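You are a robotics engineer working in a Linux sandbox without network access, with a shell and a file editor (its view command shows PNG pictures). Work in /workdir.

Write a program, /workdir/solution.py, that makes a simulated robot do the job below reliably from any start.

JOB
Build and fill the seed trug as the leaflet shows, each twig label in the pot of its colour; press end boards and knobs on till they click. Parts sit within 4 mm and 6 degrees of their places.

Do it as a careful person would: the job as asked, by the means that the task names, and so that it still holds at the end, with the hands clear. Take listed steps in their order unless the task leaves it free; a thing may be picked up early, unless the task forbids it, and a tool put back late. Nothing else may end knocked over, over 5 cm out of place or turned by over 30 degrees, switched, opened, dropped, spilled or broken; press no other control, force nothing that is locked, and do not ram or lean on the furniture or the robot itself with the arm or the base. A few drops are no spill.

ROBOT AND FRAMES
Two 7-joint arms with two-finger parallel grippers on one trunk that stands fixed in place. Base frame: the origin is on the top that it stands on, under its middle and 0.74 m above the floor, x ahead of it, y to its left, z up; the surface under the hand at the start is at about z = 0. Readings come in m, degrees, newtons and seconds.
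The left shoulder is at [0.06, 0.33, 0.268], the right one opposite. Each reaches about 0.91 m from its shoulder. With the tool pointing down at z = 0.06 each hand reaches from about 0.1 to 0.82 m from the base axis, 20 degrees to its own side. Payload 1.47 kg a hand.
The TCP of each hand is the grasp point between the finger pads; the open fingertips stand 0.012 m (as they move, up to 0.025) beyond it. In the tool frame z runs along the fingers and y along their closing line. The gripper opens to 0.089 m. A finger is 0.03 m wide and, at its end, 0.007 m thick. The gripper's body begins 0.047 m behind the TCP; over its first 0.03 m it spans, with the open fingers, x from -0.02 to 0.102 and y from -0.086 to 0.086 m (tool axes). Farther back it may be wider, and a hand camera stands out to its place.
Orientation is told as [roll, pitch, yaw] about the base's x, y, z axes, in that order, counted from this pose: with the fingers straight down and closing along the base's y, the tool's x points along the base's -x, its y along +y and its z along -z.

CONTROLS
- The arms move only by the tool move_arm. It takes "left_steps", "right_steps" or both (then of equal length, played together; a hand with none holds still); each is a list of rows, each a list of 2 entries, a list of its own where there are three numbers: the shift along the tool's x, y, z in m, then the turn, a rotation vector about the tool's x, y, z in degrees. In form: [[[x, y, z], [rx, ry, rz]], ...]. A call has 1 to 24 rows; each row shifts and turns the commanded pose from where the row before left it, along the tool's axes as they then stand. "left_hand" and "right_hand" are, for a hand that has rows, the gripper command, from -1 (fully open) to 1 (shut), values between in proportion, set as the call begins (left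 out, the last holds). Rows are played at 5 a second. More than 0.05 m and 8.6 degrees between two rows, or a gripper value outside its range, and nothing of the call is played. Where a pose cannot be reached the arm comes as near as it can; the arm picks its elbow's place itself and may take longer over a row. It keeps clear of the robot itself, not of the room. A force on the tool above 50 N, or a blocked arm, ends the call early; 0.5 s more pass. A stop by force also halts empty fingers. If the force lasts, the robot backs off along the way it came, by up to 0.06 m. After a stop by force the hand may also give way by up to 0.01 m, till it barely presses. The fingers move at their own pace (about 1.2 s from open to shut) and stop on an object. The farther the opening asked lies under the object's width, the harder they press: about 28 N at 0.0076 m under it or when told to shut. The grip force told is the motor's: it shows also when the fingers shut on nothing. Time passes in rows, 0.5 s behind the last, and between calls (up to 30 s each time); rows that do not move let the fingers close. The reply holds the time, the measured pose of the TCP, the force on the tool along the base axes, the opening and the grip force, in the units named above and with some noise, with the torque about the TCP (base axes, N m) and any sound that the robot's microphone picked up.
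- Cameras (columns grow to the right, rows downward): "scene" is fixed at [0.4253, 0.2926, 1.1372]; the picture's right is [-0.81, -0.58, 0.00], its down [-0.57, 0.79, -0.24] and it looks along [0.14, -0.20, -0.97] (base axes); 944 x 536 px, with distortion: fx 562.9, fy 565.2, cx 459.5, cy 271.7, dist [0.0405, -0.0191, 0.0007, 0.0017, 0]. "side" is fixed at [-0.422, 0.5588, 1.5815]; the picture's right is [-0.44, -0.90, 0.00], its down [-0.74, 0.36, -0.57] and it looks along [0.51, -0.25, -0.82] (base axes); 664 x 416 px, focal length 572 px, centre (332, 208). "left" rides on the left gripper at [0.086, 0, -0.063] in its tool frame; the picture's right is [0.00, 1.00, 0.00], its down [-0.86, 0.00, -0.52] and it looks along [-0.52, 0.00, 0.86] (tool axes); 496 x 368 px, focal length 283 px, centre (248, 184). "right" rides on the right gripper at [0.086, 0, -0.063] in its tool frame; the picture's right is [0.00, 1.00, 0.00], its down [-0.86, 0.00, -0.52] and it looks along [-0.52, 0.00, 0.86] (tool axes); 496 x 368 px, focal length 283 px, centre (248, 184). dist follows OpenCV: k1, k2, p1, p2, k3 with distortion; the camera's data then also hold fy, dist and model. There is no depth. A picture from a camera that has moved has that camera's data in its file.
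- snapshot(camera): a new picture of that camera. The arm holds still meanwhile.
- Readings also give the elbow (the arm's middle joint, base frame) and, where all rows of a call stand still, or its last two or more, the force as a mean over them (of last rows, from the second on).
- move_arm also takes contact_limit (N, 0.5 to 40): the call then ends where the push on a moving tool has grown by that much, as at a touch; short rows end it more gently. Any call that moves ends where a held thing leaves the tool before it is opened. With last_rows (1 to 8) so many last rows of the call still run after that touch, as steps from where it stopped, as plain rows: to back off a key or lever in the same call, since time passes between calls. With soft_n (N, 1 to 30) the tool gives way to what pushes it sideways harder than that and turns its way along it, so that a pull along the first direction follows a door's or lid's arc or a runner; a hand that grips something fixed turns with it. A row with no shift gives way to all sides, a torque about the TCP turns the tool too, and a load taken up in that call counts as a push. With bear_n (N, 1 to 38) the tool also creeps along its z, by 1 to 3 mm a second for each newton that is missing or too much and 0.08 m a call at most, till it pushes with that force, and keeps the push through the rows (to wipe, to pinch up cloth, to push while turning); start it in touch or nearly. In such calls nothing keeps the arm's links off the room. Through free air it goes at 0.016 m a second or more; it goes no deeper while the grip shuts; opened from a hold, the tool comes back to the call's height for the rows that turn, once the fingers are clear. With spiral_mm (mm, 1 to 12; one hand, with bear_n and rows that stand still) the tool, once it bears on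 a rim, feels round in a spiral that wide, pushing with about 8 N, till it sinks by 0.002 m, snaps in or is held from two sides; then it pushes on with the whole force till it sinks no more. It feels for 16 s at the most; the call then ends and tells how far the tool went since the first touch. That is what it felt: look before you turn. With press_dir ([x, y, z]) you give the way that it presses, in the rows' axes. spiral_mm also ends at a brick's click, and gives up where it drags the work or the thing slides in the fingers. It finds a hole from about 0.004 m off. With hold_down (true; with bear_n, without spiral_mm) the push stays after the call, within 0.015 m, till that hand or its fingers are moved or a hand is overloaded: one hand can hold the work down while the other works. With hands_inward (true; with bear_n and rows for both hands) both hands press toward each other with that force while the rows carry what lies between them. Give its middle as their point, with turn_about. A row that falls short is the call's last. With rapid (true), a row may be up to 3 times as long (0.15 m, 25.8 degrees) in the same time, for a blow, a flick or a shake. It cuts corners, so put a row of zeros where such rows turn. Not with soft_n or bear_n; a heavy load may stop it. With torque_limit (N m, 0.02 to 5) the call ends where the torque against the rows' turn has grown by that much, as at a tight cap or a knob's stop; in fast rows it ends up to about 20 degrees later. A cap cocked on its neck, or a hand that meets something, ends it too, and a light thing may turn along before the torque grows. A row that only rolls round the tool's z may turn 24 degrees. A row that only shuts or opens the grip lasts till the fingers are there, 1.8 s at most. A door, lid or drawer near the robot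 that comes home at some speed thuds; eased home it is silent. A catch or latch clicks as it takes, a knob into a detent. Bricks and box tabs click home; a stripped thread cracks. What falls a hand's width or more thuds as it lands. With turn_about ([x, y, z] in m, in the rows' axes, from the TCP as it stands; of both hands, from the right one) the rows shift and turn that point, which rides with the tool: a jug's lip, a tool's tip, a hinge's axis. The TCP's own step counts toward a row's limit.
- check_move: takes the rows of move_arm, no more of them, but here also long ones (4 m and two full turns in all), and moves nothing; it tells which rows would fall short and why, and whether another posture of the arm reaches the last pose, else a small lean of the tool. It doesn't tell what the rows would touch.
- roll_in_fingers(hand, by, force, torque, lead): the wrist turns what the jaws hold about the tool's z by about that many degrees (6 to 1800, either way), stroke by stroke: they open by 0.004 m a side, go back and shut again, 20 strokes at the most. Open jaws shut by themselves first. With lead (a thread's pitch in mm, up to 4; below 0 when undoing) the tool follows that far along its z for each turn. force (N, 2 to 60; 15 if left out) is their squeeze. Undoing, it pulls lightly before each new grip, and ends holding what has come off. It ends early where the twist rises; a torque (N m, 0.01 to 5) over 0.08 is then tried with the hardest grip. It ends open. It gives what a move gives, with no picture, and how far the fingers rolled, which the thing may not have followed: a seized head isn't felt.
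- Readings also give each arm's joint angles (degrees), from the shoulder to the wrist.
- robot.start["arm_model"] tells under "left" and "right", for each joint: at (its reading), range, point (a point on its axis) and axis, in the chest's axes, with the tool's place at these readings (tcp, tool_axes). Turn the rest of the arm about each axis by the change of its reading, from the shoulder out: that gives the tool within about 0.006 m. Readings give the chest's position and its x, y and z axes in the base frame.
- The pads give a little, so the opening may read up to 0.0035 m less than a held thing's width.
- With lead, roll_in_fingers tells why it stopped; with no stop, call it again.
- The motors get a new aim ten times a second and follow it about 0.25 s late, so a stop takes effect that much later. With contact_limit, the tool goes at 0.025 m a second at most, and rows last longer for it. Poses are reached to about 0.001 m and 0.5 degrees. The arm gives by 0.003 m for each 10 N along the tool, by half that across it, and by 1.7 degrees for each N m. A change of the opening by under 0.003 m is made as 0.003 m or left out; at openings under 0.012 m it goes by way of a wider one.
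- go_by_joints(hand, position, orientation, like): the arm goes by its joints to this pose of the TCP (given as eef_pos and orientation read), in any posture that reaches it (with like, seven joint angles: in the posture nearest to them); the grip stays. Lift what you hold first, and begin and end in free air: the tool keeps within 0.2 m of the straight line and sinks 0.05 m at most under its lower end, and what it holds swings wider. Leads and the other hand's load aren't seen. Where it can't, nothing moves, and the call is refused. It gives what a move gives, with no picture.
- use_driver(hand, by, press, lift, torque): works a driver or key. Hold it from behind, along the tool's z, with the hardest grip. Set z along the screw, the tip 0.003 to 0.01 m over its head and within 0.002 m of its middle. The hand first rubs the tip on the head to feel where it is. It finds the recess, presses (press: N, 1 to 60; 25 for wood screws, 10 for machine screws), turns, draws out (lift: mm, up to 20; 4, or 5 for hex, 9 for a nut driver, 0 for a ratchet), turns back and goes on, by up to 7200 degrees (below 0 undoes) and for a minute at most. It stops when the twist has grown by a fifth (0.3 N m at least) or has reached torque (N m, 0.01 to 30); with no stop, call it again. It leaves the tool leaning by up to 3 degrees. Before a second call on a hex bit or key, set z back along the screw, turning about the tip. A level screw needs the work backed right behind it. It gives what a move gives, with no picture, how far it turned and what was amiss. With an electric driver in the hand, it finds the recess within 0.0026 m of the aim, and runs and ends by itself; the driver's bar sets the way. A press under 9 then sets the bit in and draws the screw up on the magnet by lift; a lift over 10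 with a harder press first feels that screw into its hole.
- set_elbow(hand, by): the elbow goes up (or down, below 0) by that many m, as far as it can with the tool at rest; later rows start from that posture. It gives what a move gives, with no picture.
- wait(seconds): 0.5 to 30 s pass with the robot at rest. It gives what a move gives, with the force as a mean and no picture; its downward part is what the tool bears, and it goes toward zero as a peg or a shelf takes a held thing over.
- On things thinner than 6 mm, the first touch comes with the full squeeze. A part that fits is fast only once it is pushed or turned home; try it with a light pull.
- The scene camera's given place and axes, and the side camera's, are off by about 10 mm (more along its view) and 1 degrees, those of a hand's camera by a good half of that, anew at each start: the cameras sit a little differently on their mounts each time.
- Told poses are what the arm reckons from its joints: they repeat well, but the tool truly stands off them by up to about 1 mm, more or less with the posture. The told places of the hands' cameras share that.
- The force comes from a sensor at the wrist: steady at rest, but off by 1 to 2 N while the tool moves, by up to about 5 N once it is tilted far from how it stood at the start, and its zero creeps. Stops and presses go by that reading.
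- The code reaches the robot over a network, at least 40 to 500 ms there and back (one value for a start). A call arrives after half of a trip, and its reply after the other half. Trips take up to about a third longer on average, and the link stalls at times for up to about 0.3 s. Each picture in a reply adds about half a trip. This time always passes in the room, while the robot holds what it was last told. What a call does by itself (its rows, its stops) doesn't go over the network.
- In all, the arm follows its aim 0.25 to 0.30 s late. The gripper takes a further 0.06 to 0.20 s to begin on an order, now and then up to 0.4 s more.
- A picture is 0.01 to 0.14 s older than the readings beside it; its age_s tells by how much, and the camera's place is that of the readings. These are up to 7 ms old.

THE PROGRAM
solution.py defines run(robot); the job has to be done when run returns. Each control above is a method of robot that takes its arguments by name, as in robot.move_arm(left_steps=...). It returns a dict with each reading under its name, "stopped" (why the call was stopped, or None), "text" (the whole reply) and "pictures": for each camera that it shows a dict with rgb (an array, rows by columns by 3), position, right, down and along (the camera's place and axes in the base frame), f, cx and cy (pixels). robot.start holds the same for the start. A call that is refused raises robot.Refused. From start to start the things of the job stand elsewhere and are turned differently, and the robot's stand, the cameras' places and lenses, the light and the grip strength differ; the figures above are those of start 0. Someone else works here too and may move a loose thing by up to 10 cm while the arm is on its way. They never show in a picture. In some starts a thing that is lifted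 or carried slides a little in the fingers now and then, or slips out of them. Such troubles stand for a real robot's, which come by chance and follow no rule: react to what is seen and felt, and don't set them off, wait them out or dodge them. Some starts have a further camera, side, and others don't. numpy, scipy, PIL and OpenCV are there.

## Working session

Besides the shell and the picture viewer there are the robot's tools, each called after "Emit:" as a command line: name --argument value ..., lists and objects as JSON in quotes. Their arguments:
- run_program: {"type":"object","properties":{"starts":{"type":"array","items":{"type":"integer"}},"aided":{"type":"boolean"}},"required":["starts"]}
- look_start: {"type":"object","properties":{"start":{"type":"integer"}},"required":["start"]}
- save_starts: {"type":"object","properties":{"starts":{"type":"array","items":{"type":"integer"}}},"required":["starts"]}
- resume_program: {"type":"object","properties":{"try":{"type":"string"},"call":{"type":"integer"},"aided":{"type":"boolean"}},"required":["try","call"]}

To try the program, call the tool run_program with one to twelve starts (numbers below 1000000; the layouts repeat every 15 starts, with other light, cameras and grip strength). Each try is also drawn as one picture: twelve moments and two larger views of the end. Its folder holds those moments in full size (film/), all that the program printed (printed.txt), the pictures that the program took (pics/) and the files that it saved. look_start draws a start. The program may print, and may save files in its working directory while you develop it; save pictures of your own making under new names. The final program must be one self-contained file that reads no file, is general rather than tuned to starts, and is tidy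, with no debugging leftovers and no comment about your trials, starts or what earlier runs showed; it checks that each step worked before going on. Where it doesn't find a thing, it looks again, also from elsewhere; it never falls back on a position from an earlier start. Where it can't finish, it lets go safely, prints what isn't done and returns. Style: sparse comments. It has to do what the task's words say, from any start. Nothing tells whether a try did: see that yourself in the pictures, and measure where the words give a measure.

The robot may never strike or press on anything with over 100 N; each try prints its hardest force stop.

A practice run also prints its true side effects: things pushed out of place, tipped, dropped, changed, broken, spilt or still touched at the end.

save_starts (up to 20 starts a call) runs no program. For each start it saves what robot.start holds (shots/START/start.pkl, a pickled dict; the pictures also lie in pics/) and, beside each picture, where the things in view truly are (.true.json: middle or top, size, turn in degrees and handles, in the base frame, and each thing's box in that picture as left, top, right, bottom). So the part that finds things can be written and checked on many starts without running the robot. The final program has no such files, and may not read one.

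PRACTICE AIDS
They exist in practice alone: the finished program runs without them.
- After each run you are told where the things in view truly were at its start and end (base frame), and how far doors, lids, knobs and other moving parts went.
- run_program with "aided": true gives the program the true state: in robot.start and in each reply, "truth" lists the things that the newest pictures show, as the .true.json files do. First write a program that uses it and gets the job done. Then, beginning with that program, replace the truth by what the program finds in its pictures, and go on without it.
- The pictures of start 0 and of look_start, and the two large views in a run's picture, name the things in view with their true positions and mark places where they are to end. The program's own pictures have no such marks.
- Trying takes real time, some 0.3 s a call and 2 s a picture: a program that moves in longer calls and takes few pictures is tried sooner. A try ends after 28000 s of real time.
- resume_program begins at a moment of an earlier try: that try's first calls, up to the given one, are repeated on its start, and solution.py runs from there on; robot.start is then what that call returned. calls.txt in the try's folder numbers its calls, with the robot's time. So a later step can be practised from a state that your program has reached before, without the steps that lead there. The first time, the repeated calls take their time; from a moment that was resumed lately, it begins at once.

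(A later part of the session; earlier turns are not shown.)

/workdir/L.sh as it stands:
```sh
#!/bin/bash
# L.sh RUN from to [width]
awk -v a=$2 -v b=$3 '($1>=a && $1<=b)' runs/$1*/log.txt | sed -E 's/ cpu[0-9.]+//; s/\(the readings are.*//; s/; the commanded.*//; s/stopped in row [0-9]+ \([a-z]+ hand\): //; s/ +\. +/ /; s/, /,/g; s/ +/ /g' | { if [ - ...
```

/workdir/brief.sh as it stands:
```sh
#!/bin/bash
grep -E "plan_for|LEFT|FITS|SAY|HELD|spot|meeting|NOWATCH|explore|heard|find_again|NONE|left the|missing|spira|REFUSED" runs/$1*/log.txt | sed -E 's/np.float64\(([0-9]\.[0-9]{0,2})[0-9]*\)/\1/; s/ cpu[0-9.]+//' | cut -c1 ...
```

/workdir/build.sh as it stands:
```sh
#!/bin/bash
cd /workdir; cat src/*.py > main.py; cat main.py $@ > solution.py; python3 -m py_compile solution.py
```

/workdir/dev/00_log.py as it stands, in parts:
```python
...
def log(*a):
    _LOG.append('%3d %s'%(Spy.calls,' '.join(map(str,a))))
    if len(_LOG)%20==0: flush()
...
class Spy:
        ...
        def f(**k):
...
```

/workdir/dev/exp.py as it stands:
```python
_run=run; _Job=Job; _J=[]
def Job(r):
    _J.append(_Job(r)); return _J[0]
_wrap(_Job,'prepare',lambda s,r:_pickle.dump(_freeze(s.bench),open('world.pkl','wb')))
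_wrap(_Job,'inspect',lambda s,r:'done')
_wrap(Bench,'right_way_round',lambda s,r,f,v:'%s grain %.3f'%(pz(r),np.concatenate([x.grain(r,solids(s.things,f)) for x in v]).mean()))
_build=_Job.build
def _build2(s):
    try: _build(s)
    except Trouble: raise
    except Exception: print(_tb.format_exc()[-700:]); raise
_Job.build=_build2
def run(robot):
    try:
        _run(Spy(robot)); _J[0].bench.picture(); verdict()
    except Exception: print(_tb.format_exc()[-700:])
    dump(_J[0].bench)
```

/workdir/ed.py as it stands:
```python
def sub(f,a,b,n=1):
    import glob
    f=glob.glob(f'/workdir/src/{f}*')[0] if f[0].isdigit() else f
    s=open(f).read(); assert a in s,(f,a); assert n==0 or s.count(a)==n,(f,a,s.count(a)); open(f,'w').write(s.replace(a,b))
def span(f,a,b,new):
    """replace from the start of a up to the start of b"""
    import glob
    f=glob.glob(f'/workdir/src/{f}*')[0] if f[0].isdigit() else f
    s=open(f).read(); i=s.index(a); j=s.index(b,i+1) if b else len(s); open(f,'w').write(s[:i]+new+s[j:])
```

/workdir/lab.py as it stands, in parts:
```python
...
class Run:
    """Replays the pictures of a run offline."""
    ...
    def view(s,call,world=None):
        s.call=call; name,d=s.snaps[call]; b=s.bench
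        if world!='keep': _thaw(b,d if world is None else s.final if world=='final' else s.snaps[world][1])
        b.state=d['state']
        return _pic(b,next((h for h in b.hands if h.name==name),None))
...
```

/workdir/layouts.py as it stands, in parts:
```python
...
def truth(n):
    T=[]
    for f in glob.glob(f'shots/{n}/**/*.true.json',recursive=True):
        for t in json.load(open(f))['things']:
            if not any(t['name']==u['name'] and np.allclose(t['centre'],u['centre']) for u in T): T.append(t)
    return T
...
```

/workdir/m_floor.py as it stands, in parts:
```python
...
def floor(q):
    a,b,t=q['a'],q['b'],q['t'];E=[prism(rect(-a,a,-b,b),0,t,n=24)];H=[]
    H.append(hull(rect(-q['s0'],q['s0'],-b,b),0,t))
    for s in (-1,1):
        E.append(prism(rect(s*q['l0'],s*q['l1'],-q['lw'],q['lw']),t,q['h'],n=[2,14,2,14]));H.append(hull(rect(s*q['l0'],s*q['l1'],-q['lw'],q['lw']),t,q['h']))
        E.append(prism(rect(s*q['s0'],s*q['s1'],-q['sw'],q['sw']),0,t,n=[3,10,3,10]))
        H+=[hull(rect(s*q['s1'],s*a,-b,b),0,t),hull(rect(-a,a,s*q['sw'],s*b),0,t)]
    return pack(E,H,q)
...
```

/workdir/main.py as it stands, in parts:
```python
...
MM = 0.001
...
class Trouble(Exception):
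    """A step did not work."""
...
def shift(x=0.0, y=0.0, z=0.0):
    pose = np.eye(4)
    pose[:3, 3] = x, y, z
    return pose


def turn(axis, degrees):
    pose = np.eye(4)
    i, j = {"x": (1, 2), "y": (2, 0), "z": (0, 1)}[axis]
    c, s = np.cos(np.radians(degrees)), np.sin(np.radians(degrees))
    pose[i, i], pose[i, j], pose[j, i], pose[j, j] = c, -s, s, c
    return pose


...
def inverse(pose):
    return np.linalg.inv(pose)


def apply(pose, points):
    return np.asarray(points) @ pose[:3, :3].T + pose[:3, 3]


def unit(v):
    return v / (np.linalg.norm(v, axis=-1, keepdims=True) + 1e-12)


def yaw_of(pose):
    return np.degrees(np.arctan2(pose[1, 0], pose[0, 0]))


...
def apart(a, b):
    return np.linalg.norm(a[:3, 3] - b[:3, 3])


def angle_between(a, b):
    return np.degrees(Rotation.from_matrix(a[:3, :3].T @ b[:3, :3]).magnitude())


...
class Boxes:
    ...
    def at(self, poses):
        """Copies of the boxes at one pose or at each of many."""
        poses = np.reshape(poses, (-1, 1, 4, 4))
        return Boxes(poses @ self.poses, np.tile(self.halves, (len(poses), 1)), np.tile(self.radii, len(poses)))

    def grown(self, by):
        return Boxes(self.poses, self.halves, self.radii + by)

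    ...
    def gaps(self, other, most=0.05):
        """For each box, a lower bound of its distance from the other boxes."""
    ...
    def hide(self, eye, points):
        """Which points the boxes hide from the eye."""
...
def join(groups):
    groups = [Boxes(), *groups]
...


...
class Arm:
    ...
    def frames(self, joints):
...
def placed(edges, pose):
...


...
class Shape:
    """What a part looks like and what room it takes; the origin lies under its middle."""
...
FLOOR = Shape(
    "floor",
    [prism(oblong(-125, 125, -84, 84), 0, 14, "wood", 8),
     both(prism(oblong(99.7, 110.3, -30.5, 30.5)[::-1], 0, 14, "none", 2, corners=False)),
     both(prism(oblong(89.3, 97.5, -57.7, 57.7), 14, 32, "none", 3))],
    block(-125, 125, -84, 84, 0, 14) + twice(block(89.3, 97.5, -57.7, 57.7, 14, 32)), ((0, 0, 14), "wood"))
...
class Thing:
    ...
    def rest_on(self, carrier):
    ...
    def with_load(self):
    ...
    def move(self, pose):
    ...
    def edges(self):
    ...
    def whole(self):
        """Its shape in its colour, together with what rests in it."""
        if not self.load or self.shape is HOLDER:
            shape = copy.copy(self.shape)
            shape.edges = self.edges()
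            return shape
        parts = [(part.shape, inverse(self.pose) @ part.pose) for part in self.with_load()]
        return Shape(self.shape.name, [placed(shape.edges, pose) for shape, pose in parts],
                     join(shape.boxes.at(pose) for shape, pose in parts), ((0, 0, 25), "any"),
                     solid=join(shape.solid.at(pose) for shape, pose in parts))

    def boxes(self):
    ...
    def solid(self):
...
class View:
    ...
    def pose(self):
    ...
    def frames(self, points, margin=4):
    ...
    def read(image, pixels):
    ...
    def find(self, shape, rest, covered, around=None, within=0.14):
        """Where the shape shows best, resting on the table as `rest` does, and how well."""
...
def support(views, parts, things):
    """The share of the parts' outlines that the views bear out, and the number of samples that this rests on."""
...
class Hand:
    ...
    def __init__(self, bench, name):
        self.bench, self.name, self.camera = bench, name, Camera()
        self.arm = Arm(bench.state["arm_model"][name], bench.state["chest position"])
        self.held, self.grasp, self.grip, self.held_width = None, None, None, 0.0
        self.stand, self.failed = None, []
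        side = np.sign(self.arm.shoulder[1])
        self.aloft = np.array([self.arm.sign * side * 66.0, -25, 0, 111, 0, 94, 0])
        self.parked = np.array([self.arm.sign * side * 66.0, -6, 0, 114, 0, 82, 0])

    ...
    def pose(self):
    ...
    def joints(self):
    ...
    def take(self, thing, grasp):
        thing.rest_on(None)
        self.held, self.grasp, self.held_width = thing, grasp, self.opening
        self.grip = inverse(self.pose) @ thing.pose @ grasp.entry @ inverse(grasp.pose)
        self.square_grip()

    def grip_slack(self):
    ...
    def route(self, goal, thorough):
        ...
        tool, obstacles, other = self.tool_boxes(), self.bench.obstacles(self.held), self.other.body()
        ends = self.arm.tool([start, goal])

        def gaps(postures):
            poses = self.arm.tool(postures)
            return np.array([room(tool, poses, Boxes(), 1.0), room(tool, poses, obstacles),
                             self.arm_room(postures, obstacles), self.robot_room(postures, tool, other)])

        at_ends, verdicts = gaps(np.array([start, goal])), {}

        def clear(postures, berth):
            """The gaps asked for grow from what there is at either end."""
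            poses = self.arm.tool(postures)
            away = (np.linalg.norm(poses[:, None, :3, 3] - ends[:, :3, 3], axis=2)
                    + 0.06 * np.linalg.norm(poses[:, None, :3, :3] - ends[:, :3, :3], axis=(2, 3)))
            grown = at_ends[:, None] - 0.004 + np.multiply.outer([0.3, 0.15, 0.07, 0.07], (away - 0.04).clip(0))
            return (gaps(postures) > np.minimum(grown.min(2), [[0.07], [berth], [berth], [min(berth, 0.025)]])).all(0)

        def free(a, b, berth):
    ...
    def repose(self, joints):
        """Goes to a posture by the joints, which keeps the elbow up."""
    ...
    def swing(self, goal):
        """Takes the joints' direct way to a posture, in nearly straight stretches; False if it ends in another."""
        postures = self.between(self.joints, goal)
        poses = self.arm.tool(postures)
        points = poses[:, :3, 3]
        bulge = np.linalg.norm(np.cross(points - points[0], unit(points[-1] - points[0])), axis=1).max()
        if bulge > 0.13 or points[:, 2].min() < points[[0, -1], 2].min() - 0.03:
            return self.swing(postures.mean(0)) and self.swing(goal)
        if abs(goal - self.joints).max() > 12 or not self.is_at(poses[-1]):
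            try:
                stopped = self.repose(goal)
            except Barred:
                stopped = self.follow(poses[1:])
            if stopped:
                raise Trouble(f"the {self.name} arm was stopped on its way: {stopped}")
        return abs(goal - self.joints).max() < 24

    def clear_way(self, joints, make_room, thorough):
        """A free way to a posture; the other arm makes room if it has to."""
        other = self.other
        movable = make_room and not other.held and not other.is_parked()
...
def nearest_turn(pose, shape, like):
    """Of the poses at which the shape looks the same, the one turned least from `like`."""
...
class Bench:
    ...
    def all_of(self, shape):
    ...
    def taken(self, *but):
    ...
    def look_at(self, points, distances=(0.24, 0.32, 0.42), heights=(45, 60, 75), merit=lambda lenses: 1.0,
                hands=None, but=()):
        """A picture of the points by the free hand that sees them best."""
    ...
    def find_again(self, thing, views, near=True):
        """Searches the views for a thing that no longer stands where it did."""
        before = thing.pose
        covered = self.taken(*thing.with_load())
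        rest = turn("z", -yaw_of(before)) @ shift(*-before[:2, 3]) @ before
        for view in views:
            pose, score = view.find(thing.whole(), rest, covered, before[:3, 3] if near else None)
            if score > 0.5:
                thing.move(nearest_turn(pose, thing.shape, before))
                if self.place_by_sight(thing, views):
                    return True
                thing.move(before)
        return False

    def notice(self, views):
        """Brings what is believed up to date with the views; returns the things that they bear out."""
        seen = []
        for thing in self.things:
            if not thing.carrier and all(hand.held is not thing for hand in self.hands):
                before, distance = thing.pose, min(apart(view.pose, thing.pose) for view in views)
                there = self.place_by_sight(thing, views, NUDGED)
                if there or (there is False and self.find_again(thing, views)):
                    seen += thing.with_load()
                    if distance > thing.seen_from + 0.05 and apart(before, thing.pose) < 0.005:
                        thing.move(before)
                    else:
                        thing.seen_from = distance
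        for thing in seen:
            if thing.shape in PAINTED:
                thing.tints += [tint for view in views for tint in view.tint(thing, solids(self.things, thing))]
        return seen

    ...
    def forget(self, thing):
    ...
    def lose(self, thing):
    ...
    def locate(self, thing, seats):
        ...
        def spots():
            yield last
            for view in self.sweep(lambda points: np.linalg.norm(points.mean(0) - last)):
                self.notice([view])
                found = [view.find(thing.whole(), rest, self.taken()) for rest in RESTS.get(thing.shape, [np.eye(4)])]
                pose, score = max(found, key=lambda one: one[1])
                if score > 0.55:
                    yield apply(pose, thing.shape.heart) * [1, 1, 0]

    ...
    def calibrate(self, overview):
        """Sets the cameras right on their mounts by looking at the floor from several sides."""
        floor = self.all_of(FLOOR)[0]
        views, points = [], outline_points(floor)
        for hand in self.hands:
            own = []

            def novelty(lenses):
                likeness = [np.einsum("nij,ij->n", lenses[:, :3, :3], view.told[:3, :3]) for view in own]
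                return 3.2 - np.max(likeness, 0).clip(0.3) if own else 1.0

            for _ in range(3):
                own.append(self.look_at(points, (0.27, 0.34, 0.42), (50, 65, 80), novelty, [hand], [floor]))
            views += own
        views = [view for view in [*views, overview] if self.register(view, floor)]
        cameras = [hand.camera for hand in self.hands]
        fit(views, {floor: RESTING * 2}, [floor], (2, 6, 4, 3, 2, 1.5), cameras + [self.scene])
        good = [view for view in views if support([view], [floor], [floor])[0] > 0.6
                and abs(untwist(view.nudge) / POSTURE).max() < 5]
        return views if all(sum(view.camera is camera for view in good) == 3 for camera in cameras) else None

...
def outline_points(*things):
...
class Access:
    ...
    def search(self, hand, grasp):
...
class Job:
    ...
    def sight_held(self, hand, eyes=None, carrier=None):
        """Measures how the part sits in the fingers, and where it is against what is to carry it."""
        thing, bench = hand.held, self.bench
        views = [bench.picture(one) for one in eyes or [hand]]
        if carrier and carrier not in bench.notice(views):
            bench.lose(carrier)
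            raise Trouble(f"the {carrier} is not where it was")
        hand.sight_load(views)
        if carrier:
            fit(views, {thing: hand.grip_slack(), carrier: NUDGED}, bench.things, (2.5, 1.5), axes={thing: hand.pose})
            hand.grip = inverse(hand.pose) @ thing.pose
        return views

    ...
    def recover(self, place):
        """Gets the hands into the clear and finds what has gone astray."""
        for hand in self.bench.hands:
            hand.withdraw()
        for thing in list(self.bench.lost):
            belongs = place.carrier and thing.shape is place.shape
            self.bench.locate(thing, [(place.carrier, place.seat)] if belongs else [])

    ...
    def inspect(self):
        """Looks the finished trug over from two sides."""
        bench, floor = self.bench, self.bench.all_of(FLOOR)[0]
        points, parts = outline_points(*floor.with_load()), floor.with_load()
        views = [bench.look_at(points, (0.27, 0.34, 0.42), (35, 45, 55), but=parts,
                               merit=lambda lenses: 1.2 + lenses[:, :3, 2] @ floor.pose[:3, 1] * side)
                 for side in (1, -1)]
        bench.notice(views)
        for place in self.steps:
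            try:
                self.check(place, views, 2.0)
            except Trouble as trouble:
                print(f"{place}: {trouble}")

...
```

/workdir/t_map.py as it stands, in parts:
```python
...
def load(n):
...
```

```bash
cd /workdir && sed -n 205,243p src/30_shapes.py; for r in runs/04[0-3]*; do n=$(grep -c "find_again floor False" $r/log.txt); m=$(grep -c "find_again floor True" $r/log.txt); [ $n$m != 00 ] && echo -n "$(basename $r):$n/$m "; done; echo; cat dev/00_log.py | grep -n "find_again" ; python3 - <<'E'
import pickle
t=pickle.load(open('/workdir/runs/043_start118/truth.pkl','rb'))
print(type(t),len(t))
E
```

```text
         SLAT: [np.eye(4), shift(z=0.004) @ turn("x", 90), shift(z=0.034) @ turn("x", 180)],
         HANDLE: [np.eye(4), shift(z=0.011) @ turn("x", 90)],
         PLATE: [np.eye(4), shift(z=PLATE_STAND)]}
PAINTED = {shape: np.array([apply(turn("z", yaw), (r * MM, 0, z * MM)) for yaw in range(0, 360, 15)])
           for shape, r, z in ((POT, 21.8, 45), (LABEL, 1.5, 83))}


class Thing:
    """A part where it is believed to be, with the things that rest in it."""

    def __init__(self, shape, pose, carrier=None):
        self.shape, self.pose, self.carrier, self.load = shape, pose, None, []
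        self.colour, self.tints, self.seen_from = "", [], np.inf
        self.rest_on(carrier)

    def __str__(self):
        return f"{self.colour} {self.shape.name}".strip()

    def rest_on(self, carrier):
        if self.carrier:
            self.carrier.load.remove(self)
        self.carrier = carrier
        if carrier:
            carrier.load.append(self)

    def with_load(self):
        return [self] + [thing for part in self.load for thing in part.with_load()]

    def move(self, pose):
        change = pose @ inverse(self.pose)
        for thing in self.with_load():
            thing.pose = change @ thing.pose

    def edges(self):
        edges = self.shape.edges.copy()
        edges["surface"][edges["surface"] == SURFACES.index("paint")] = SURFACES.index(self.colour or "any")
        return edges

    def whole(self):
043_start117:0/1 043_start118:66/0 
92:_wrap(Bench,'find_again',lambda s,r,t,*a,**k:f'{t} {r} {pz(t.pose)}')
<class 'dict'> 282
```

```bash
cd /workdir && cat > t_moved.py <<'E'
import pickle,glob,numpy as np,os
for d in sorted(glob.glob('/workdir/runs/0[34]*')):
    try: t=pickle.load(open(d+'/truth.pkl','rb'))
    except Exception: continue
    if not isinstance(t,dict): continue
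    seq={}
    for c in sorted(t):
        for o in t[c] or []:
            n=o.get('name','')
            seq.setdefault(n,[]).append((c,o))
    for n,s in seq.items():
        if not any(k in n for k in ('floor','rack','holder','leaflet','stand','frame')): continue
        def P(o): return np.array(o.get('middle',o.get('top')))
        for (c0,a),(c1,b) in zip(s,s[1:]):
            if np.linalg.norm(P(a)-P(b))>0.012:
                print(os.path.basename(d),n,c0,c1,np.round(1000*(P(b)-P(a))),a.get('turn'),b.get('turn'))
E
python3 - <<'E'
import pickle
t=pickle.load(open('/workdir/runs/043_start118/truth.pkl','rb'))
k=sorted(t); print(k[:5]); print(str(t[k[5]])[:600])
E
```

```text
[7, 10, 13, 17, 19]
[('trug floor', [0.602, 0.011, 0.016], 178.0, 0), ('side slat', [0.3, -0.044, 0.029], -171.0, 0), ('side slat', [0.309, -0.095, 0.029], -171.0, 0), ('pot plate', [0.864, 0.022, 0.012], 169.0, 0), ('red thumb pot', [0.733, 0.185, 0.023], 136.0, 0), ('red twig label', [0.285, 0.038, 0.049], 179.0, 0), ('yellow thumb pot', [0.36, 0.104, 0.023], 86.0, 0), ('yellow twig label', [0.165, 0.04, 0.049], 179.0, 0), ('blue thumb pot', [0.433, 0.032, 0.023], 93.0, 0), ('blue twig label', [0.365, 0.037, 0.049], 179.0, 0), ('purple thumb pot', [0.392, 0.249, 0.023], -86.0, 0), ('purple twig label', [0.205, 
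```

```bash
cd /workdir && cat > t_moved.py <<'E'
import pickle,glob,numpy as np,os
for d in sorted(glob.glob('/workdir/runs/0[234]*')):
    try: t=pickle.load(open(d+'/truth.pkl','rb'))
    except Exception: continue
    if not isinstance(t,dict): continue
    seq={}
    for c in sorted(t):
        for o in t[c] or []:
            seq.setdefault(o[0],[]).append((c,o))
    for n,s in seq.items():
        if not any(k in n for k in ('floor','rack','holder','leaflet','stand','frame')): continue
        for (c0,a),(c1,b) in zip(s,s[1:]):
            if np.linalg.norm(np.subtract(a[1],b[1]))>0.012:
                print(os.path.basename(d),n,c0,c1,np.round(1000*np.subtract(b[1],a[1])),a[2],b[2])
E
python3 t_moved.py | head -40
```

```text
035_start70 trug floor 14 16 [55.  6.  0.] -74.0 -84.0
036_start84 trug floor 247 256 [-16. -13.   0.] 178.0 174.0
042_start113 trug floor 24 31 [-9. 51.  0.] 180.0 -173.0
043_start117 trug floor 64 68 [56. 11.  0.] -178.0 -180.0
043_start118 trug floor 583 589 [-41.  -8.   0.] 178.0 177.0
```

```bash
cd /workdir && cat > t_refind.py <<'E'
from lab import *
import sys
rng=np.random.default_rng(1)
def whole_b(t):
    parts=[(p,inverse(t.pose)@p.pose) for p in t.with_load()]
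    return Shape(t.shape.name,[placed(p.edges(),q) for p,q in parts],join(p.shape.boxes.at(q) for p,q in parts),((0,0,25),'any'),360,solid=join(p.shape.solid.at(q) for p,q in parts))
def shown(shape,t,view):
    s=copy.copy(shape); eye=apply(inverse(t.pose),view.eye); e=s.edges
    s.edges=e[~s.solid.hide(eye,e['point']+0.3*MM*e['out']+MM*unit(eye-e['point']))]
    return s
r=Run(sys.argv[1]); lo,hi,step=map(int,sys.argv[2:5])
for c in [c for c in r.calls if lo<=c<=hi][::step]:
    v=r.view(c); b=r.bench; f=b.all_of(FLOOR)[0]
    sup=support([v],f.with_load(),b.things)
    if sup[1]<40 or not f.load: continue
    true=f.pose; a=rng.uniform(0,6.28)
    f.move(shift(0.08*np.cos(a),0.08*np.sin(a))@true@turn('z',rng.uniform(-12,12)))
    before=f.pose; rest=turn("z",-yaw_of(before))@shift(*-before[:2,3])@before; cov=b.taken(*f.with_load())
    out=[]
    for shape in (f.whole(),whole_b(f),shown(whole_b(f),f,v)):
        t0=time.time(); pose,score=v.find(shape,rest,cov,before[:3,3])
        out.append('none' if pose is None else '%.2f err %3.0f %3.0f (%.0fs)'%(score,1000*apart(pose,true),angle_between(nearest_turn(pose,FLOOR,true),true),time.time()-t0))
    print(c,len(f.with_load()),'sup %.2f %d'%sup,'heart',bool(v.frames(true[:3,3])),' | '.join(out),flush=True)
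E
./build.sh dev/00_log.py dev/exp.py >/dev/null; (python3 t_refind.py 043_start118 60 583 7 > v/o1.txt &  python3 t_refind.py 043_start119 60 700 8 > v/o2.txt; wait); cat v/o1.txt v/o2.txt
```

```text
111 2 sup 0.85 101 heart True 0.77 err   1   0 (1s) | 0.76 err   1   1 (1s) | 0.84 err   1   0 (1s)
153 4 sup 0.96 141 heart True 0.65 err   2   1 (1s) | 0.65 err   2   1 (1s) | 0.73 err   4   0 (1s)
180 4 sup 0.44 48 heart True 0.27 err   5   1 (1s) | 0.27 err   2   3 (1s) | 0.32 err  47  87 (1s)
206 5 sup 0.80 96 heart True 0.16 err  68  80 (1s) | 0.16 err  68  81 (1s) | 0.17 err 174   0 (1s)
222 6 sup 0.34 86 heart True 0.22 err  11   4 (1s) | 0.22 err   9   3 (1s) | 0.35 err  10   4 (0s)
240 7 sup 0.87 342 heart True 0.38 err   1   2 (2s) | 0.41 err   2   1 (3s) | 0.55 err   1   0 (2s)
263 7 sup 0.83 247 heart True 0.39 err   7   0 (2s) | 0.40 err   7   0 (4s) | 0.59 err   7   0 (2s)
290 8 sup 0.39 308 heart True 0.32 err   6   0 (2s) | 0.35 err   4   0 (4s) | 0.49 err   5   0 (2s)
327 10 sup 0.76 320 heart True 0.46 err   2   0 (3s) | 0.57 err   1   0 (5s) | 0.65 err   1   1 (3s)
352 10 sup 0.76 286 heart True 0.32 err  20   0 (2s) | 0.33 err  15   0 (4s) | 0.25 err  16   2 (2s)
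370 11 sup 0.70 219 heart True 0.37 err   4   1 (2s) | 0.42 err   1   0 (4s) | 0.53 err   2   1 (2s)
463 13 sup 0.83 133 heart True 0.28 err   7   0 (3s) | 0.25 err   8   0 (5s) | 0.47 err   9   0 (2s)
482 13 sup 0.77 446 heart True 0.38 err   2   1 (4s) | 0.50 err   2   1 (8s) | 0.66 err   2   1 (3s)
508 14 sup 0.35 466 heart True 0.32 err   5   0 (3s) | 0.45 err   5   1 (6s) | 0.61 err   5   1 (3s)
546 16 sup 0.77 404 heart True 0.40 err   3   0 (3s) | 0.53 err   1   0 (6s) | 0.57 err   1   0 (4s)
563 16 sup 0.74 462 heart True 0.41 err   4   0 (4s) | 0.56 err   1   1 (7s) | 0.60 err   1   0 (4s)
117 4 sup 0.74 120 heart True 0.63 err   3   1 (1s) | 0.62 err   3   1 (1s) | 0.65 err   3   2 (1s)
146 5 sup 0.95 129 heart False 0.50 err   1   2 (2s) | 0.50 err   3   1 (3s) | 0.68 err   3   3 (2s)
171 5 sup 0.61 76 heart True 0.14 err  53  18 (1s) | 0.15 err  48  22 (1s) | 0.22 err  82   0 (1s)
194 6 sup 0.43 42 heart True 0.15 err  12   4 (1s) | 0.16 err   5   2 (1s) | 0.24 err  27   1 (0s)
246 8 sup 0.74 256 heart True 0.36 err   2   0 (3s) | 0.47 err   1   0 (5s) | 0.59 err   2   1 (2s)
275 9 sup 0.87 404 heart True 0.46 err   1   0 (3s) | 0.53 err   1   0 (6s) | 0.71 err   0   0 (3s)
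302 9 sup 0.83 115 heart False 0.19 err  60   5 (1s) | 0.22 err  19  15 (2s) | 0.21 err  59   5 (1s)
325 10 sup 0.77 282 heart True 0.33 err   6   0 (3s) | 0.34 err   5   1 (5s) | 0.54 err   4   1 (2s)
353 11 sup 0.67 271 heart True 0.25 err 212   1 (2s) | 0.23 err 211   1 (3s) | 0.24 err 212   2 (2s)
377 12 sup 0.69 245 heart False 0.31 err   6   1 (1s) | 0.42 err   5   1 (2s) | 0.50 err   5   0 (1s)
414 13 sup 0.76 330 heart True 0.36 err   4   0 (3s) | 0.50 err   1   0 (5s) | 0.62 err   1   0 (3s)
439 14 sup 0.66 280 heart True 0.29 err   1   0 (4s) | 0.28 err   2   0 (6s) | 0.32 err   5   0 (2s)
461 15 sup 0.78 507 heart True 0.46 err   3   0 (4s) | 0.62 err   1   0 (7s) | 0.73 err   0   0 (4s)
484 16 sup 0.77 346 heart True 0.23 err   5   0 (3s) | 0.25 err   4   1 (6s) | 0.38 err   5   1 (2s)
559 19 sup 0.55 746 heart True 0.41 err   3   1 (8s) | 0.55 err   2   0 (15s) | 0.69 err   2   0 (8s)
577 19 sup 0.70 313 heart True 0.29 err   4   1 (5s) | 0.39 err   0   1 (9s) | 0.44 err   1   1 (4s)
609 20 sup 0.76 272 heart False 0.21 err  65   5 (2s) | 0.17 err  62   4 (2s) | 0.22 err  53  43 (1s)
```

```bash
cd /workdir && python3 - <<'E'
from ed import sub
sub('30','''        parts = [(part.shape, inverse(self.pose) @ part.pose) for part in self.with_load()]
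        return Shape(self.shape.name, [placed(shape.edges, pose) for shape, pose in parts],
                     join(shape.boxes.at(pose) for shape, pose in parts), ((0, 0, 25), "any"),
                     solid=join(shape.solid.at(pose) for shape, pose in parts))
''','''        parts = {part: inverse(self.pose) @ part.pose for part in self.with_load()}
        return Shape(self.shape.name, [placed(part.edges(), pose) for part, pose in parts.items()],
                     join(part.shape.boxes.at(pose) for part, pose in parts.items()), ((0, 0, 25), "any"),
                     360 if any(part.colour for part in parts) else 180,
                     join(part.shape.solid.at(pose) for part, pose in parts.items()))

    def least_score(self):
        """How well its outline has to show to be worth a closer look; a load hides much of it."""
        return 0.5 - 0.05 * min(len(self.load), 5)
''')
sub('60','''            if score > 0.5:
                thing.move(nearest_turn''','''            if score > thing.least_score():
                thing.move(nearest_turn''')
sub('60','''                if score > 0.55:
                    yield''','''                if score > thing.least_score() + 0.05:
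                    yield''')
sub('60','''                        thing.seen_from = distance
''','''                        thing.seen_from = distance
                elif there is False and thing.shape is FLOOR and thing.load:
                    self.lose(thing)
''')
sub('60','''        thing.rest_on(None)
        self.forget(thing)
        self.lost.append(thing)
''','''        thing.rest_on(None)
        self.forget(thing)
        if thing not in self.lost:
            self.lost.append(thing)
''')
sub('80','''            bench.lose(carrier)
            raise''','''            bench.lose(carrier.carrier or carrier)
            raise''')
sub('80','''        for thing in list(self.bench.lost):
            belongs''','''        while self.bench.lost:
            thing = max(self.bench.lost, key=lambda thing: len(thing.load))
            belongs''')
sub('80','''        points, parts = outline_points(*floor.with_load()), floor.with_load()
        views = [bench.look_at(points, (0.27, 0.34, 0.42), (35, 45, 55), but=parts,
                               merit=lambda lenses: 1.2 + lenses[:, :3, 2] @ floor.pose[:3, 1] * side)
                 for side in (1, -1)]
        bench.notice(views)
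''','''        for _ in range(3):
            views = [bench.look_at(outline_points(*floor.with_load()), (0.27, 0.34, 0.42), (35, 45, 55),
                                   lambda lenses: 1.2 + lenses[:, :3, 2] @ floor.pose[:3, 1] * side,
                                   but=floor.with_load()) for side in (1, -1)]
            if floor in bench.notice(views):
                break
            self.recover(self.steps[-1])
''')
E
cat t_miss.py; python3 t_miss.py 020 60 60
```

```text
import glob,re,collections,sys
n=0; M=[]
for d in sorted(glob.glob('runs/0[345]*_start*')):
    if int(d[5:8])<int(sys.argv[1]): continue
    try: L=open(d+'/log.txt').read().split('\n')
    except: continue
    prev={}; pm={}
    for l in L:
        m=re.search(r'^\s*(\d+)\s+\. (\w+) (\w) .*? (\[.*?\]) F .* q \[(.*?)\] (miss\d+)?',l)
        if not m: continue
        q=eval('['+m[5]+']')
        if m[6]:
            n+=1; k=int(m[6][4:])
            if k>int(sys.argv[2]): M.append((k,d[5:],m[1],m[3],str(prev.get(m[3])).replace(' ',''),str(q).replace(' ',''),str([round(x) for x in eval(m[4])]).replace(' ',''),'STOP' if 'stopped' in l else ''))
        prev[m[3]]=q
print(n,len(M))
for x in sorted(M,reverse=True)[:int(sys.argv[3])]: print(*x)
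20188 23
188 035_start61 81 r [14,-32,3,119,-20,91,-56] [67,-32,19,103,146,-88,64] [181,-147,530] 
188 030_start46 116 r [14,-32,2,119,-20,91,-56] [67,-32,19,103,146,-88,64] [181,-147,530] 
183 043_start121 590 r [9,-34,4,122,-18,88,-57] [65,-35,20,110,147,-84,66] [181,-145,500] 
183 042_start106 601 r [10,-34,4,123,-18,87,-57] [65,-35,20,110,147,-84,66] [182,-147,501] 
183 038_start76 579 r [11,-34,2,122,-18,88,-57] [65,-35,20,110,147,-84,66] [181,-146,501] 
183 030_start46 623 r [10,-34,3,123,-18,87,-58] [65,-35,20,110,147,-84,66] [181,-149,501] 
182 030_start55 563 l [-7,-31,4,121,-16,81,-62] [36,-27,23,100,150,-79,58] [274,156,517] 
173 038_start76 580 r [65,-35,20,110,147,-84,66] [63,-32,-2,115,-127,0,153] [240,103,657] 
172 042_start106 602 r [65,-35,20,110,147,-84,66] [62,-33,-2,115,-126,0,153] [243,102,657] 
171 030_start46 624 r [65,-35,20,110,147,-84,66] [60,-33,-1,115,-125,0,152] [244,99,659] 
158 043_start120 45 r [12,-34,5,117,-18,94,-58] [16,52,172,105,-52,171,-50] [145,-191,551] 
139 032_start11 749 l [0,-30,2,122,-12,74,-70] [-12,-45,30,99,-150,-72,-6] [231,65,518] 
135 032_start0 883 r [132,-44,6,162,-16,75,-53] [11,-48,-24,94,50,158,-114] [15,-303,607] 
131 031_start10 804 r [-75,-27,14,101,-99,-22,-56] [60,-49,5,111,-136,78,-139] [211,-276,939] 
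112 031_start4 446 l [62,-1,-25,146,-32,-25,-1] [101,-86,-74,167,21,1,-4] [320,18,318] 
101 031_start13 274 l [22,17,3,118,-1,-4,48] [130,-83,-82,156,0,-17,10] [341,-78,317] 
98 031_start4 491 l [42,17,-1,118,-30,-18,13] [-38,82,88,83,-171,-37,-1] [577,24,317] 
97 032_start13 140 r [68,-28,6,155,-26,49,-91] [174,-52,-2,100,-9,153,-14] [77,-299,519] 
79 030_start57 290 l [-47,-24,32,98,-126,-76,-60] [29,6,-32,78,-137,-15,9] [703,253,593] 
71 042_start107 447 l [-25,18,-4,125,-26,1,2] [-61,79,66,150,-34,-30,-63] [506,72,149] 
70 039_start87 664 r [11,-2,12,144,34,1,32] [-25,14,70,160,18,-69,-17] [461,-47,275] 
70 039_start102 581 r [11,-1,12,144,35,1,31] [-24,14,70,159,18,-68,-18] [462,-46,275] 
64 031_start10 299 r [-38,48,6,91,-1,-6,-40] [-98,82,59,132,-57,-28,-42] [600,-500,126] 
```

```bash
cd /workdir && Q=1 ./L.sh 043_start120 41 47 200; Q=1 ./L.sh 043_start121 587 595 200; sed -n 45,47p runs/043_start120/calls.txt | cut -c1-400; grep -n "miss" dev/00_log.py
```

```text
 41 move l 13 t124 [515.1,-107.7,226.8] F [0.0,0.0,-0.1] w10.1 q [41,34,5,71,-3,76,-129] 
 42 PIC left
 42 HELD end board slide [-0.2 0.2 2.3 | 0.1 -0.2 -0.1] sup [[0.91,34.0]]
 43 go_b l 0 t127 [402.8,21.2,225.2] F [0.2,0.3,0.0] w10.1 q [44,-1,-2,119,0,62,-48] miss2 
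 44 go_b r 0 t131 [366.2,-314.2,432.1] F [0.1,-0.1,0.3] w88.8 q [12,-34,5,117,-18,94,-58] miss0 
 45 go_b r 0 t136 [145.4,-190.9,551.4] F [0.2,0.1,0.0] w88.8 q [16,52,172,105,-52,171,-50] miss158 
 45 explore None
 45 route NONE
 45 explore None
 45 route NONE
 45 post_watcher NOWATCH
 46 PIC left
 46 HELD end board slide [-1.2 0.2 0.5 | 0.1 0.0 -0.0] sup [[0.94,32.0]] carrier [0.2 0.3 -0.1 | 0.0 -0.0 0.0] [[1.0,100.0]]
 47 move l 21 conta=6 t171 [403.1,20.3,147.1] F [0.3,-0.1,-0.5] w10.1 q [44,4,-2,126,0,50,-48] 
587 go_b l 0 t1114 [397.7,45.0,220.3] F [1.7,-0.1,-0.4] w19.2 q [41,11,-3,103,5,86,11] miss3 
588 move r 1 right=-1 t1117 [223.9,-698.6,276.6] F [-0.7,0.2,0.3] w88.9 q [-63,-6,-3,114,0,82,0] 
589 go_b r 0 t1120 [380.7,-330.8,400.9] F [-0.9,0.1,0.2] w88.9 q [9,-34,4,122,-18,88,-57] miss0 
590 go_b r 0 t1125 [181.2,-145.1,500.2] F [-1.1,-0.3,0.4] w88.9 q [65,-35,20,110,147,-84,66] miss183 
591 go_b r 0 t1132 [235.2,-217.4,540.4] F [-1.1,-0.2,0.1] w88.9 q [58,-41,7,104,150,-83,43] miss1 
592 go_b r 0 t1135 [567.0,26.1,738.3] F [-1.0,-0.3,1.0] w88.9 q [35,-2,1,83,93,14,50] miss5 
593 go_b r 0 t1137 [556.2,-117.7,308.4] F [0.0,0.3,0.7] w88.9 q [4,36,3,62,37,111,57] miss2 
594 PIC right
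595 PIC left
595 find_again slat rack True (190.2 -144.5 -0.3 y173.9 l0.1)
595 HELD knob slide [-0.1 0.2 0.9 | -0.0 -0.1 0.0] sup [[1.0,14.0],[0.62,21.0]] carrier [-0.5 -1.0 -0.2 | -0.1 0.0 0.2] [[0.88,377.0],[0.83,203.0]]
45 135.5 s go_by_joints
46 165.7 s snapshot
47 171.1 s move_arm
52:                (np.array(o[h+'_eef_pos'])*1e3).round(1).tolist(),'F',o[h+'_ft_force'],'w%.1f'%(o[h+'_grip_width']*1e3),'q',np.round(o[h+'_joint angles']).astype(int).tolist(),'miss%.0f'%abs(np.subtract(k['like'],o[h+'_joint angles'])).max() if 'like' in k else '',' | '.join(extra).replace('the force on the tool changed by as much as was asked; the commanded pose now lies on the row\'s line, as far along as the tool got','TOUCH')[:300])
93:_wrap(Bench,'take_stock',lambda s,r,*v:s.missing() and 'missing '+str([m.name for m in s.missing()]))
```

```bash
cd /workdir && cat > t_miss2.py <<'E'
import glob,re,collections,sys
import numpy as np
M=[]
for d in sorted(glob.glob('runs/0[345]*_start*')):
    try: L=open(d+'/log.txt').read().split('\n')
    except: continue
    for l in L:
        m=re.search(r'^\s*(\d+)\s+\. (\w+) (\w) .*? (\[.*?\]) F .* q \[(.*?)\] miss(\d+)',l)
        if not m: continue
        q=eval('['+m[5]+']'); p=np.array(eval(m[4])); s=1 if m[3]=='r' else -1
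        p[1]*=-s
        M.append((int(m[6]),*p,*q))
M=np.array(M)
print(len(M))
for z0,z1 in ((350,420),(420,480),(480,560),(560,900)):
  print('z',z0,z1)
  for x0 in range(0,450,75):
    print('x%3d'%x0,end=' ')
    for y0 in range(-150,450,75):
        k=(M[:,1]>=x0)&(M[:,1]<x0+75)&(M[:,2]>=y0)&(M[:,2]<y0+75)&(M[:,3]>=z0)&(M[:,3]<z1)
        print('%3d/%-4d'%((M[k,0]>60).sum(),k.sum()) if k.any() else '   .    ',end='')
    print()
k=(M[:,1]<300)&(M[:,2]<225)&(M[:,3]>470)
for r in M[k][np.argsort(M[k,1])][:40]: print(*np.round(r).astype(int))
E
python3 t_miss2.py
```

```text
20188
z 350 420
x  0    .       .       .       .       .       .       .       .    
x 75   0/15    0/7     0/4     0/22    0/36    0/1      .       .    
x150   0/13    0/37    0/39    0/2     0/2     0/1      .      0/2   
x225   0/14    0/54    0/22    0/10    0/10    0/3     0/2      .    
x300   0/21    0/32    0/25    0/7     0/7     0/3     0/10    0/22  
x375   0/36    0/45    0/76    0/17    0/8     0/28    0/66    0/49  
z 420 480
x  0    .       .       .       .      0/1     0/3      .       .    
x 75    .       .      0/7     0/6     0/4     0/33     .       .    
x150   0/9     0/3     0/2     0/9     0/2     0/1      .       .    
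x225   0/13    0/46    0/59    0/20    0/13    0/2     0/1      .    
x300   0/11    0/13    0/49    0/16    0/9      .      0/2     0/4   
x375   0/10    0/40    0/37    0/49    0/24    0/6     0/10    0/8   
z 480 560
x  0    .       .       .       .       .       .      0/25     .    
x 75    .       .       .       .      1/3     1/7      .       .    
x150    .      0/16    0/8     6/10    0/3      .       .       .    
x225    .      0/9     1/2     0/13    1/5     0/1     0/1      .    
x300   0/8     0/8     0/21    0/21    0/8     0/1     0/2     0/3   
x375   0/3     0/2     0/29    0/17    0/13    0/2     0/3     0/1   
z 560 900
x  0    .       .       .       .       .      0/1     1/1      .    
x 75   0/2      .       .       .      0/1     0/3      .       .    
x150    .      0/2      .       .      0/3      .       .       .    
x225   3/3     0/1     0/4      .       .       .       .       .    
x300    .       .       .      0/5      .       .       .       .    
x375   0/1     0/1      .      0/2      .       .      0/2      .    
2 84 174 535 85 -44 3 99 -6 122 -111
0 94 -102 591 70 -42 10 126 19 33 -77
0 95 -102 588 72 -42 9 127 14 32 -73
4 111 153 508 70 -42 2 103 1 119 120
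33 128 203 621 113 -46 13 99 -50 130 -105
158 145 191 551 16 52 172 105 -52 171 -50
4 150 158 646 58 -9 4 42 -2 150 -29
4 150 158 646 59 -9 4 42 -1 150 -29
4 151 158 646 58 -9 4 41 -1 149 -29
20 155 -65 769 67 -39 15 116 71 -7 -39
30 156 -65 769 62 -39 17 114 82 -4 -47
1 162 154 508 34 -22 -3 95 26 137 -133
1 164 134 520 82 -57 13 125 -35 96 -113
1 165 132 521 82 -57 13 125 -36 96 -113
4 168 120 470 57 -38 3 109 2 109 35
188 181 147 530 67 -32 19 103 146 -88 64
188 181 147 530 67 -32 19 103 146 -88 64
183 181 145 500 65 -35 20 110 147 -84 66
183 181 146 501 65 -35 20 110 147 -84 66
183 181 149 501 65 -35 20 110 147 -84 66
0 182 -149 471 70 18 1 53 9 113 -104
183 182 147 501 65 -35 20 110 147 -84 66
6 188 151 489 97 -53 10 131 -48 108 88
3 196 37 509 62 -19 2 88 1 110 10
5 197 45 486 64 6 4 66 -6 140 -9
12 198 -49 509 58 -4 11 73 1 111 60
9 198 -48 509 61 -4 8 74 0 110 0
15 200 84 471 51 -4 14 80 -7 135 -14
3 205 22 509 62 -16 2 86 0 110 -5
3 206 -37 508 60 -5 8 75 0 110 -11
12 206 -39 508 56 -6 11 75 1 110 -12
3 206 -34 509 65 -6 3 76 0 110 75
3 206 -36 509 60 -6 8 75 1 110 -12
1 206 -34 509 67 -6 1 76 0 110 100
3 206 -37 509 64 -5 4 75 0 110 5
3 206 23 509 62 -16 2 86 1 110 -5
4 207 -37 508 64 -5 4 75 0 111 4
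12 207 -38 508 56 -5 11 75 1 110 4
10 208 -38 510 58 -5 9 75 1 110 4
12 208 -37 509 56 -5 11 75 1 110 -12
```

```bash
cd /workdir && python3 - <<'E'
from ed import sub
sub('50','''        self.stand, self.failed = None, []
''','''        self.stand, self.failed, self.shunned = None, [], np.zeros((0, 7))
''')
sub('50','''        at_ends, verdicts = gaps(np.array([start, goal])), {}
''','''        at_ends, verdicts = gaps(np.array([start, goal])), {}
        shunned = self.shunned[abs(self.shunned - start).max(1) > 8]
''')
sub('50','''            return (gaps(postures) > np.minimum(grown.min(2), [[0.07], [berth], [berth], [min(berth, 0.025)]])).all(0)
''','''            asked = np.minimum(grown.min(2), [[0.07], [berth], [berth], [min(berth, 0.025)]])
            return (gaps(postures) > asked).all(0) & (abs(postures[:, None] - shunned).max(2) > 8).all(1)
''')
sub('50','''        """Takes the joints' direct way to a posture, in nearly straight stretches; False if it ends in another."""''',
'''        """Takes the joints' direct way to a posture, in nearly straight stretches; False if it ends in another.

        Where the arm turns its elbow over to get there, it goes back, and that posture is shunned from then on.
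        """''')
sub('50','''                raise Trouble(f"the {self.name} arm was stopped on its way: {stopped}")
''','''                raise Trouble(f"the {self.name} arm was stopped on its way: {stopped}")
            if abs(self.joints[2]) > max(60, abs(postures[0, 2]) + 10):
                self.shunned = np.vstack([self.shunned, goal])
                self.repose(postures[0])
                return False
''')
E
./brief.sh 043_start107 200 | grep -n -B8 -A8 -E "does not sit|is not where" | cut -c1-200 | head -70; cat runs/043_start107/printed.txt | tail -8 | cut -c1-200
```

```text
knob: the knob does not sit right
handle: the handle is not where it was
The trug is built and filled.
TRUE board x0, slat x2 1.5/0, plate x1 1.0/0, b pot x6 1.7/0, label x6 2.5/0, andle x0, knob x0
real 1534 s cpu 289 s
```

```bash
cd /workdir && ./brief.sh 043_start107 200 | grep -E "knob|handle|floor" | cut -c1-200 | tail -42
```

```text
 37 plan_for knob right tilt 50 cost 11.5 (219.5 -320.7 -0.0 y-1.1 l0.0) 
 49 HELD knob slide [1.0 -0.3 -1.2 | 0.0 -0.3 0.0] sup [[1.0, 16.0]]
 62 HELD knob slide [0.8 -0.1 -1.6 | 0.0 2.7 0.0] sup [[0.94, 17.0], [1.0, 16.0]]
 65 HELD knob slide [1.2 -0.0 -2.3 | 0.0 2.7 0.0] sup [[0.82, 22.0], [1.0, 16.0]]
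 70 FITS knob False [-1.2 -1.1 0.3 | -3.8 4.6 -0.0]
 72 FITS knob False [-1.2 -1.2 0.4 | -3.0 4.7 0.0]
 73 FITS knob False [-1.2 -1.1 0.4 | -2.6 4.9 0.0]
 73 FITS knob False [-1.2 -1.1 0.4 | -2.6 4.9 0.0]
 73 plan_for knob left tilt 0 cost 0.2 (555.7 281.5 0.4 y-156.5 l5.5) 
 87 HELD knob slide [0.4 0.2 -0.5 | -0.0 0.1 0.0] sup [[0.83, 18.0]]
 94 HELD knob slide [1.0 0.3 0.9 | -0.0 0.1 0.0] sup [[0.53, 15.0], [0.78, 18.0]]
 97 HELD knob slide [1.0 0.4 -0.7 | -0.0 0.1 0.0] sup [[0.44, 9.0], [0.72, 18.0]]
103 FITS knob True [-0.1 0.5 -1.0 | -0.8 2.8 0.0]
329 find_again knob False (160.9 -160.4 0.1 y-1.3 l0.0)
435 find_again knob True (554.9 279.1 -0.1 y147.2 l0.0)
634 plan_for handle right tilt 30 cost 1.8 (834.2 -156.4 -0.1 y173.2 l0.0) 
641 find_again handle False (832.9 -156.1 -0.1 y173.5 l0.0)
648 spot handle n2 0.94 (817.4 -224.3 -0.1 y177.5 l0.0) None
651 spot handle n3 0.95 (817.9 -224.5 -0.2 y177.5 l0.0) None
651 plan_for handle right tilt 20 cost 1.4 (817.9 -224.5 -0.2 y177.5 l0.0) 
661 HELD handle slide [-0.8 0.0 1.0 | 0.1 -0.1 -0.2] sup [[1.0, 28.0]]
666 HELD handle slide [1.1 0.5 -0.5 | 0.1 -0.2 -0.0] sup [[0.91, 74.0], [0.92, 26.0]] carrier [0.3 -0.1 -0.0 | -0.0 0.0 0.1] [[0.79, 620.0], [0.71, 393.0]]
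669 HELD handle slide [1.0 0.4 -0.5 | 0.2 -0.1 -0.1] sup [[0.97, 74.0], [0.96, 27.0]] carrier [0.2 -0.3 -0.0 | -0.0 0.0 -0.1] [[0.8, 617.0], [0.73, 408.0]]
673 HELD handle slide [1.5 0.3 -0.3 | 0.1 0.1 -0.1] sup [[0.93, 67.0], [1.0, 27.0]] carrier [-0.2 0.0 -0.1 | -0.0 0.0 0.0] [[0.78, 553.0], [0.76, 403.0]]
673 FITS handle True [-0.5 0.1 0.1 | 0.1 -0.0 -0.2]
677 FITS handle True [0.7 0.1 -0.2 | -0.2 -0.0 -0.1]
677 plan_for knob left tilt 0 cost 1.7 (554.6 279.0 -0.1 y147.2 l0.0) 
686 HELD knob slide [-0.3 -0.1 0.0 | 0.0 0.4 0.0] sup [[0.84, 19.0]]
697 HELD knob slide [-1.6 -0.7 0.9 | 0.1 0.4 0.0] sup [[0.95, 19.0], [0.82, 17.0]] carrier [-0.4 0.5 -0.1 | -0.0 -0.0 -0.1] [[0.75, 504.0], [0.67, 456.0]]
700 HELD knob slide [-1.1 -0.5 0.9 | 0.0 0.4 0.0] sup [[1.0, 19.0], [0.76, 17.0]] carrier [-0.4 0.2 -0.1 | -0.1 -0.1 -0.2] [[0.74, 502.0], [0.74, 395.0]]
709 FITS knob True [-0.0 0.2 -0.3 | 1.1 0.6 -0.0]
709 plan_for knob left tilt 0 cost 1.7 (161.2 -159.2 0.1 y-1.4 l0.0) 
722 HELD knob slide [-0.2 0.4 -0.2 | -0.0 -0.2 -0.0] sup [[1.0, 18.0]]
730 HELD knob slide [-0.9 0.7 0.9 | -0.1 -0.2 -0.0] sup [[0.94, 17.0], [0.68, 19.0]] carrier [0.7 -1.0 -0.2 | 0.2 0.1 -0.1] [[0.77, 610.0], [0.78, 301.0]]
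733 HELD knob slide [-0.9 0.6 1.2 | -0.1 -0.2 -0.0] sup [[0.94, 17.0], [0.83, 18.0]] carrier [0.1 0.3 -0.1 | 0.1 0.0 0.1] [[0.75, 451.0], [0.76, 247.0]]
741 FITS knob True [-0.0 0.2 -0.2 | 1.6 1.2 -0.0]
750 FITS handle True [0.6 0.7 -0.2 | -0.1 -0.0 -0.5]
750 FITS knob True [0.6 0.3 -0.6 | -0.4 -0.7 -0.0]
750 FITS knob True [0.1 -0.8 -0.7 | -1.4 -0.3 0.0]
```

```bash
cd /workdir && grep -h "FITS" runs/04*/log.txt runs/039*/log.txt | python3 -c "
import sys,re,collections,numpy as np
G=collections.defaultdict(list)
for l in sys.stdin:
    m=re.search(r'FITS (?:\w+ )?(\w+) (True|False) \[(.*)\|(.*)\]',l)
    if m:
        p=np.array(m[3].split(),float); a=np.array(m[4].split(),float)
        G[m[1]].append((np.linalg.norm(p),np.linalg.norm(a),m[2]=='True'))
for k,v in G.items():
    v=np.array(v); print(k,len(v),'false',int((v[:,2]==0).sum()),'pos',np.percentile(v[:,0],[50,90,99]).round(1),'ang',np.percentile(v[:,1],[50,90,99]).round(1))
"; grep "FITS.*False" runs/04*/log.txt runs/039*/log.txt | sed -E 's/ cpu.*//; s/runs.//; s/.log.txt//' | cut -c1-110 | head -40
```

```text
board 114 false 0 pos [0.5 1.  1.9] ang [0.3 0.4 0.8]
slat 114 false 0 pos [0.8 1.4 1.7] ang [0.7 2.2 2.9]
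plate 61 false 0 pos [0.8 1.2 1.6] ang [0.2 0.4 0.6]
pot 343 false 0 pos [1.3 2.4 4. ] ang [1.  2.1 4.2]
label 337 false 0 pos [1.7 3.8 7.9] ang [1.3 4.  6.2]
handle 64 false 0 pos [0.8 1.2 2.7] ang [0.3 0.6 0.9]
knob 117 false 6 pos [0.8 1.5 4.7] ang [1.  2.5 5.9]
040_start116: 20 FITS knob False [1.1 0.4 6.5 | -22.2 17.7 0.0]
042_start112:843 FITS knob False [2.7 1.2 4.1 | 0.7 -0.7 0.0]
043_start107: 70 FITS knob False [-1.2 -1.1 0.3 | -3.8 4.6 -0.0]
043_start107: 72 FITS knob False [-1.2 -1.2 0.4 | -3.0 4.7 0.0]
043_start107: 73 FITS knob False [-1.2 -1.1 0.4 | -2.6 4.9 0.0]
043_start107: 73 FITS knob False [-1.2 -1.1 0.4 | -2.6 4.9 0.0]
```

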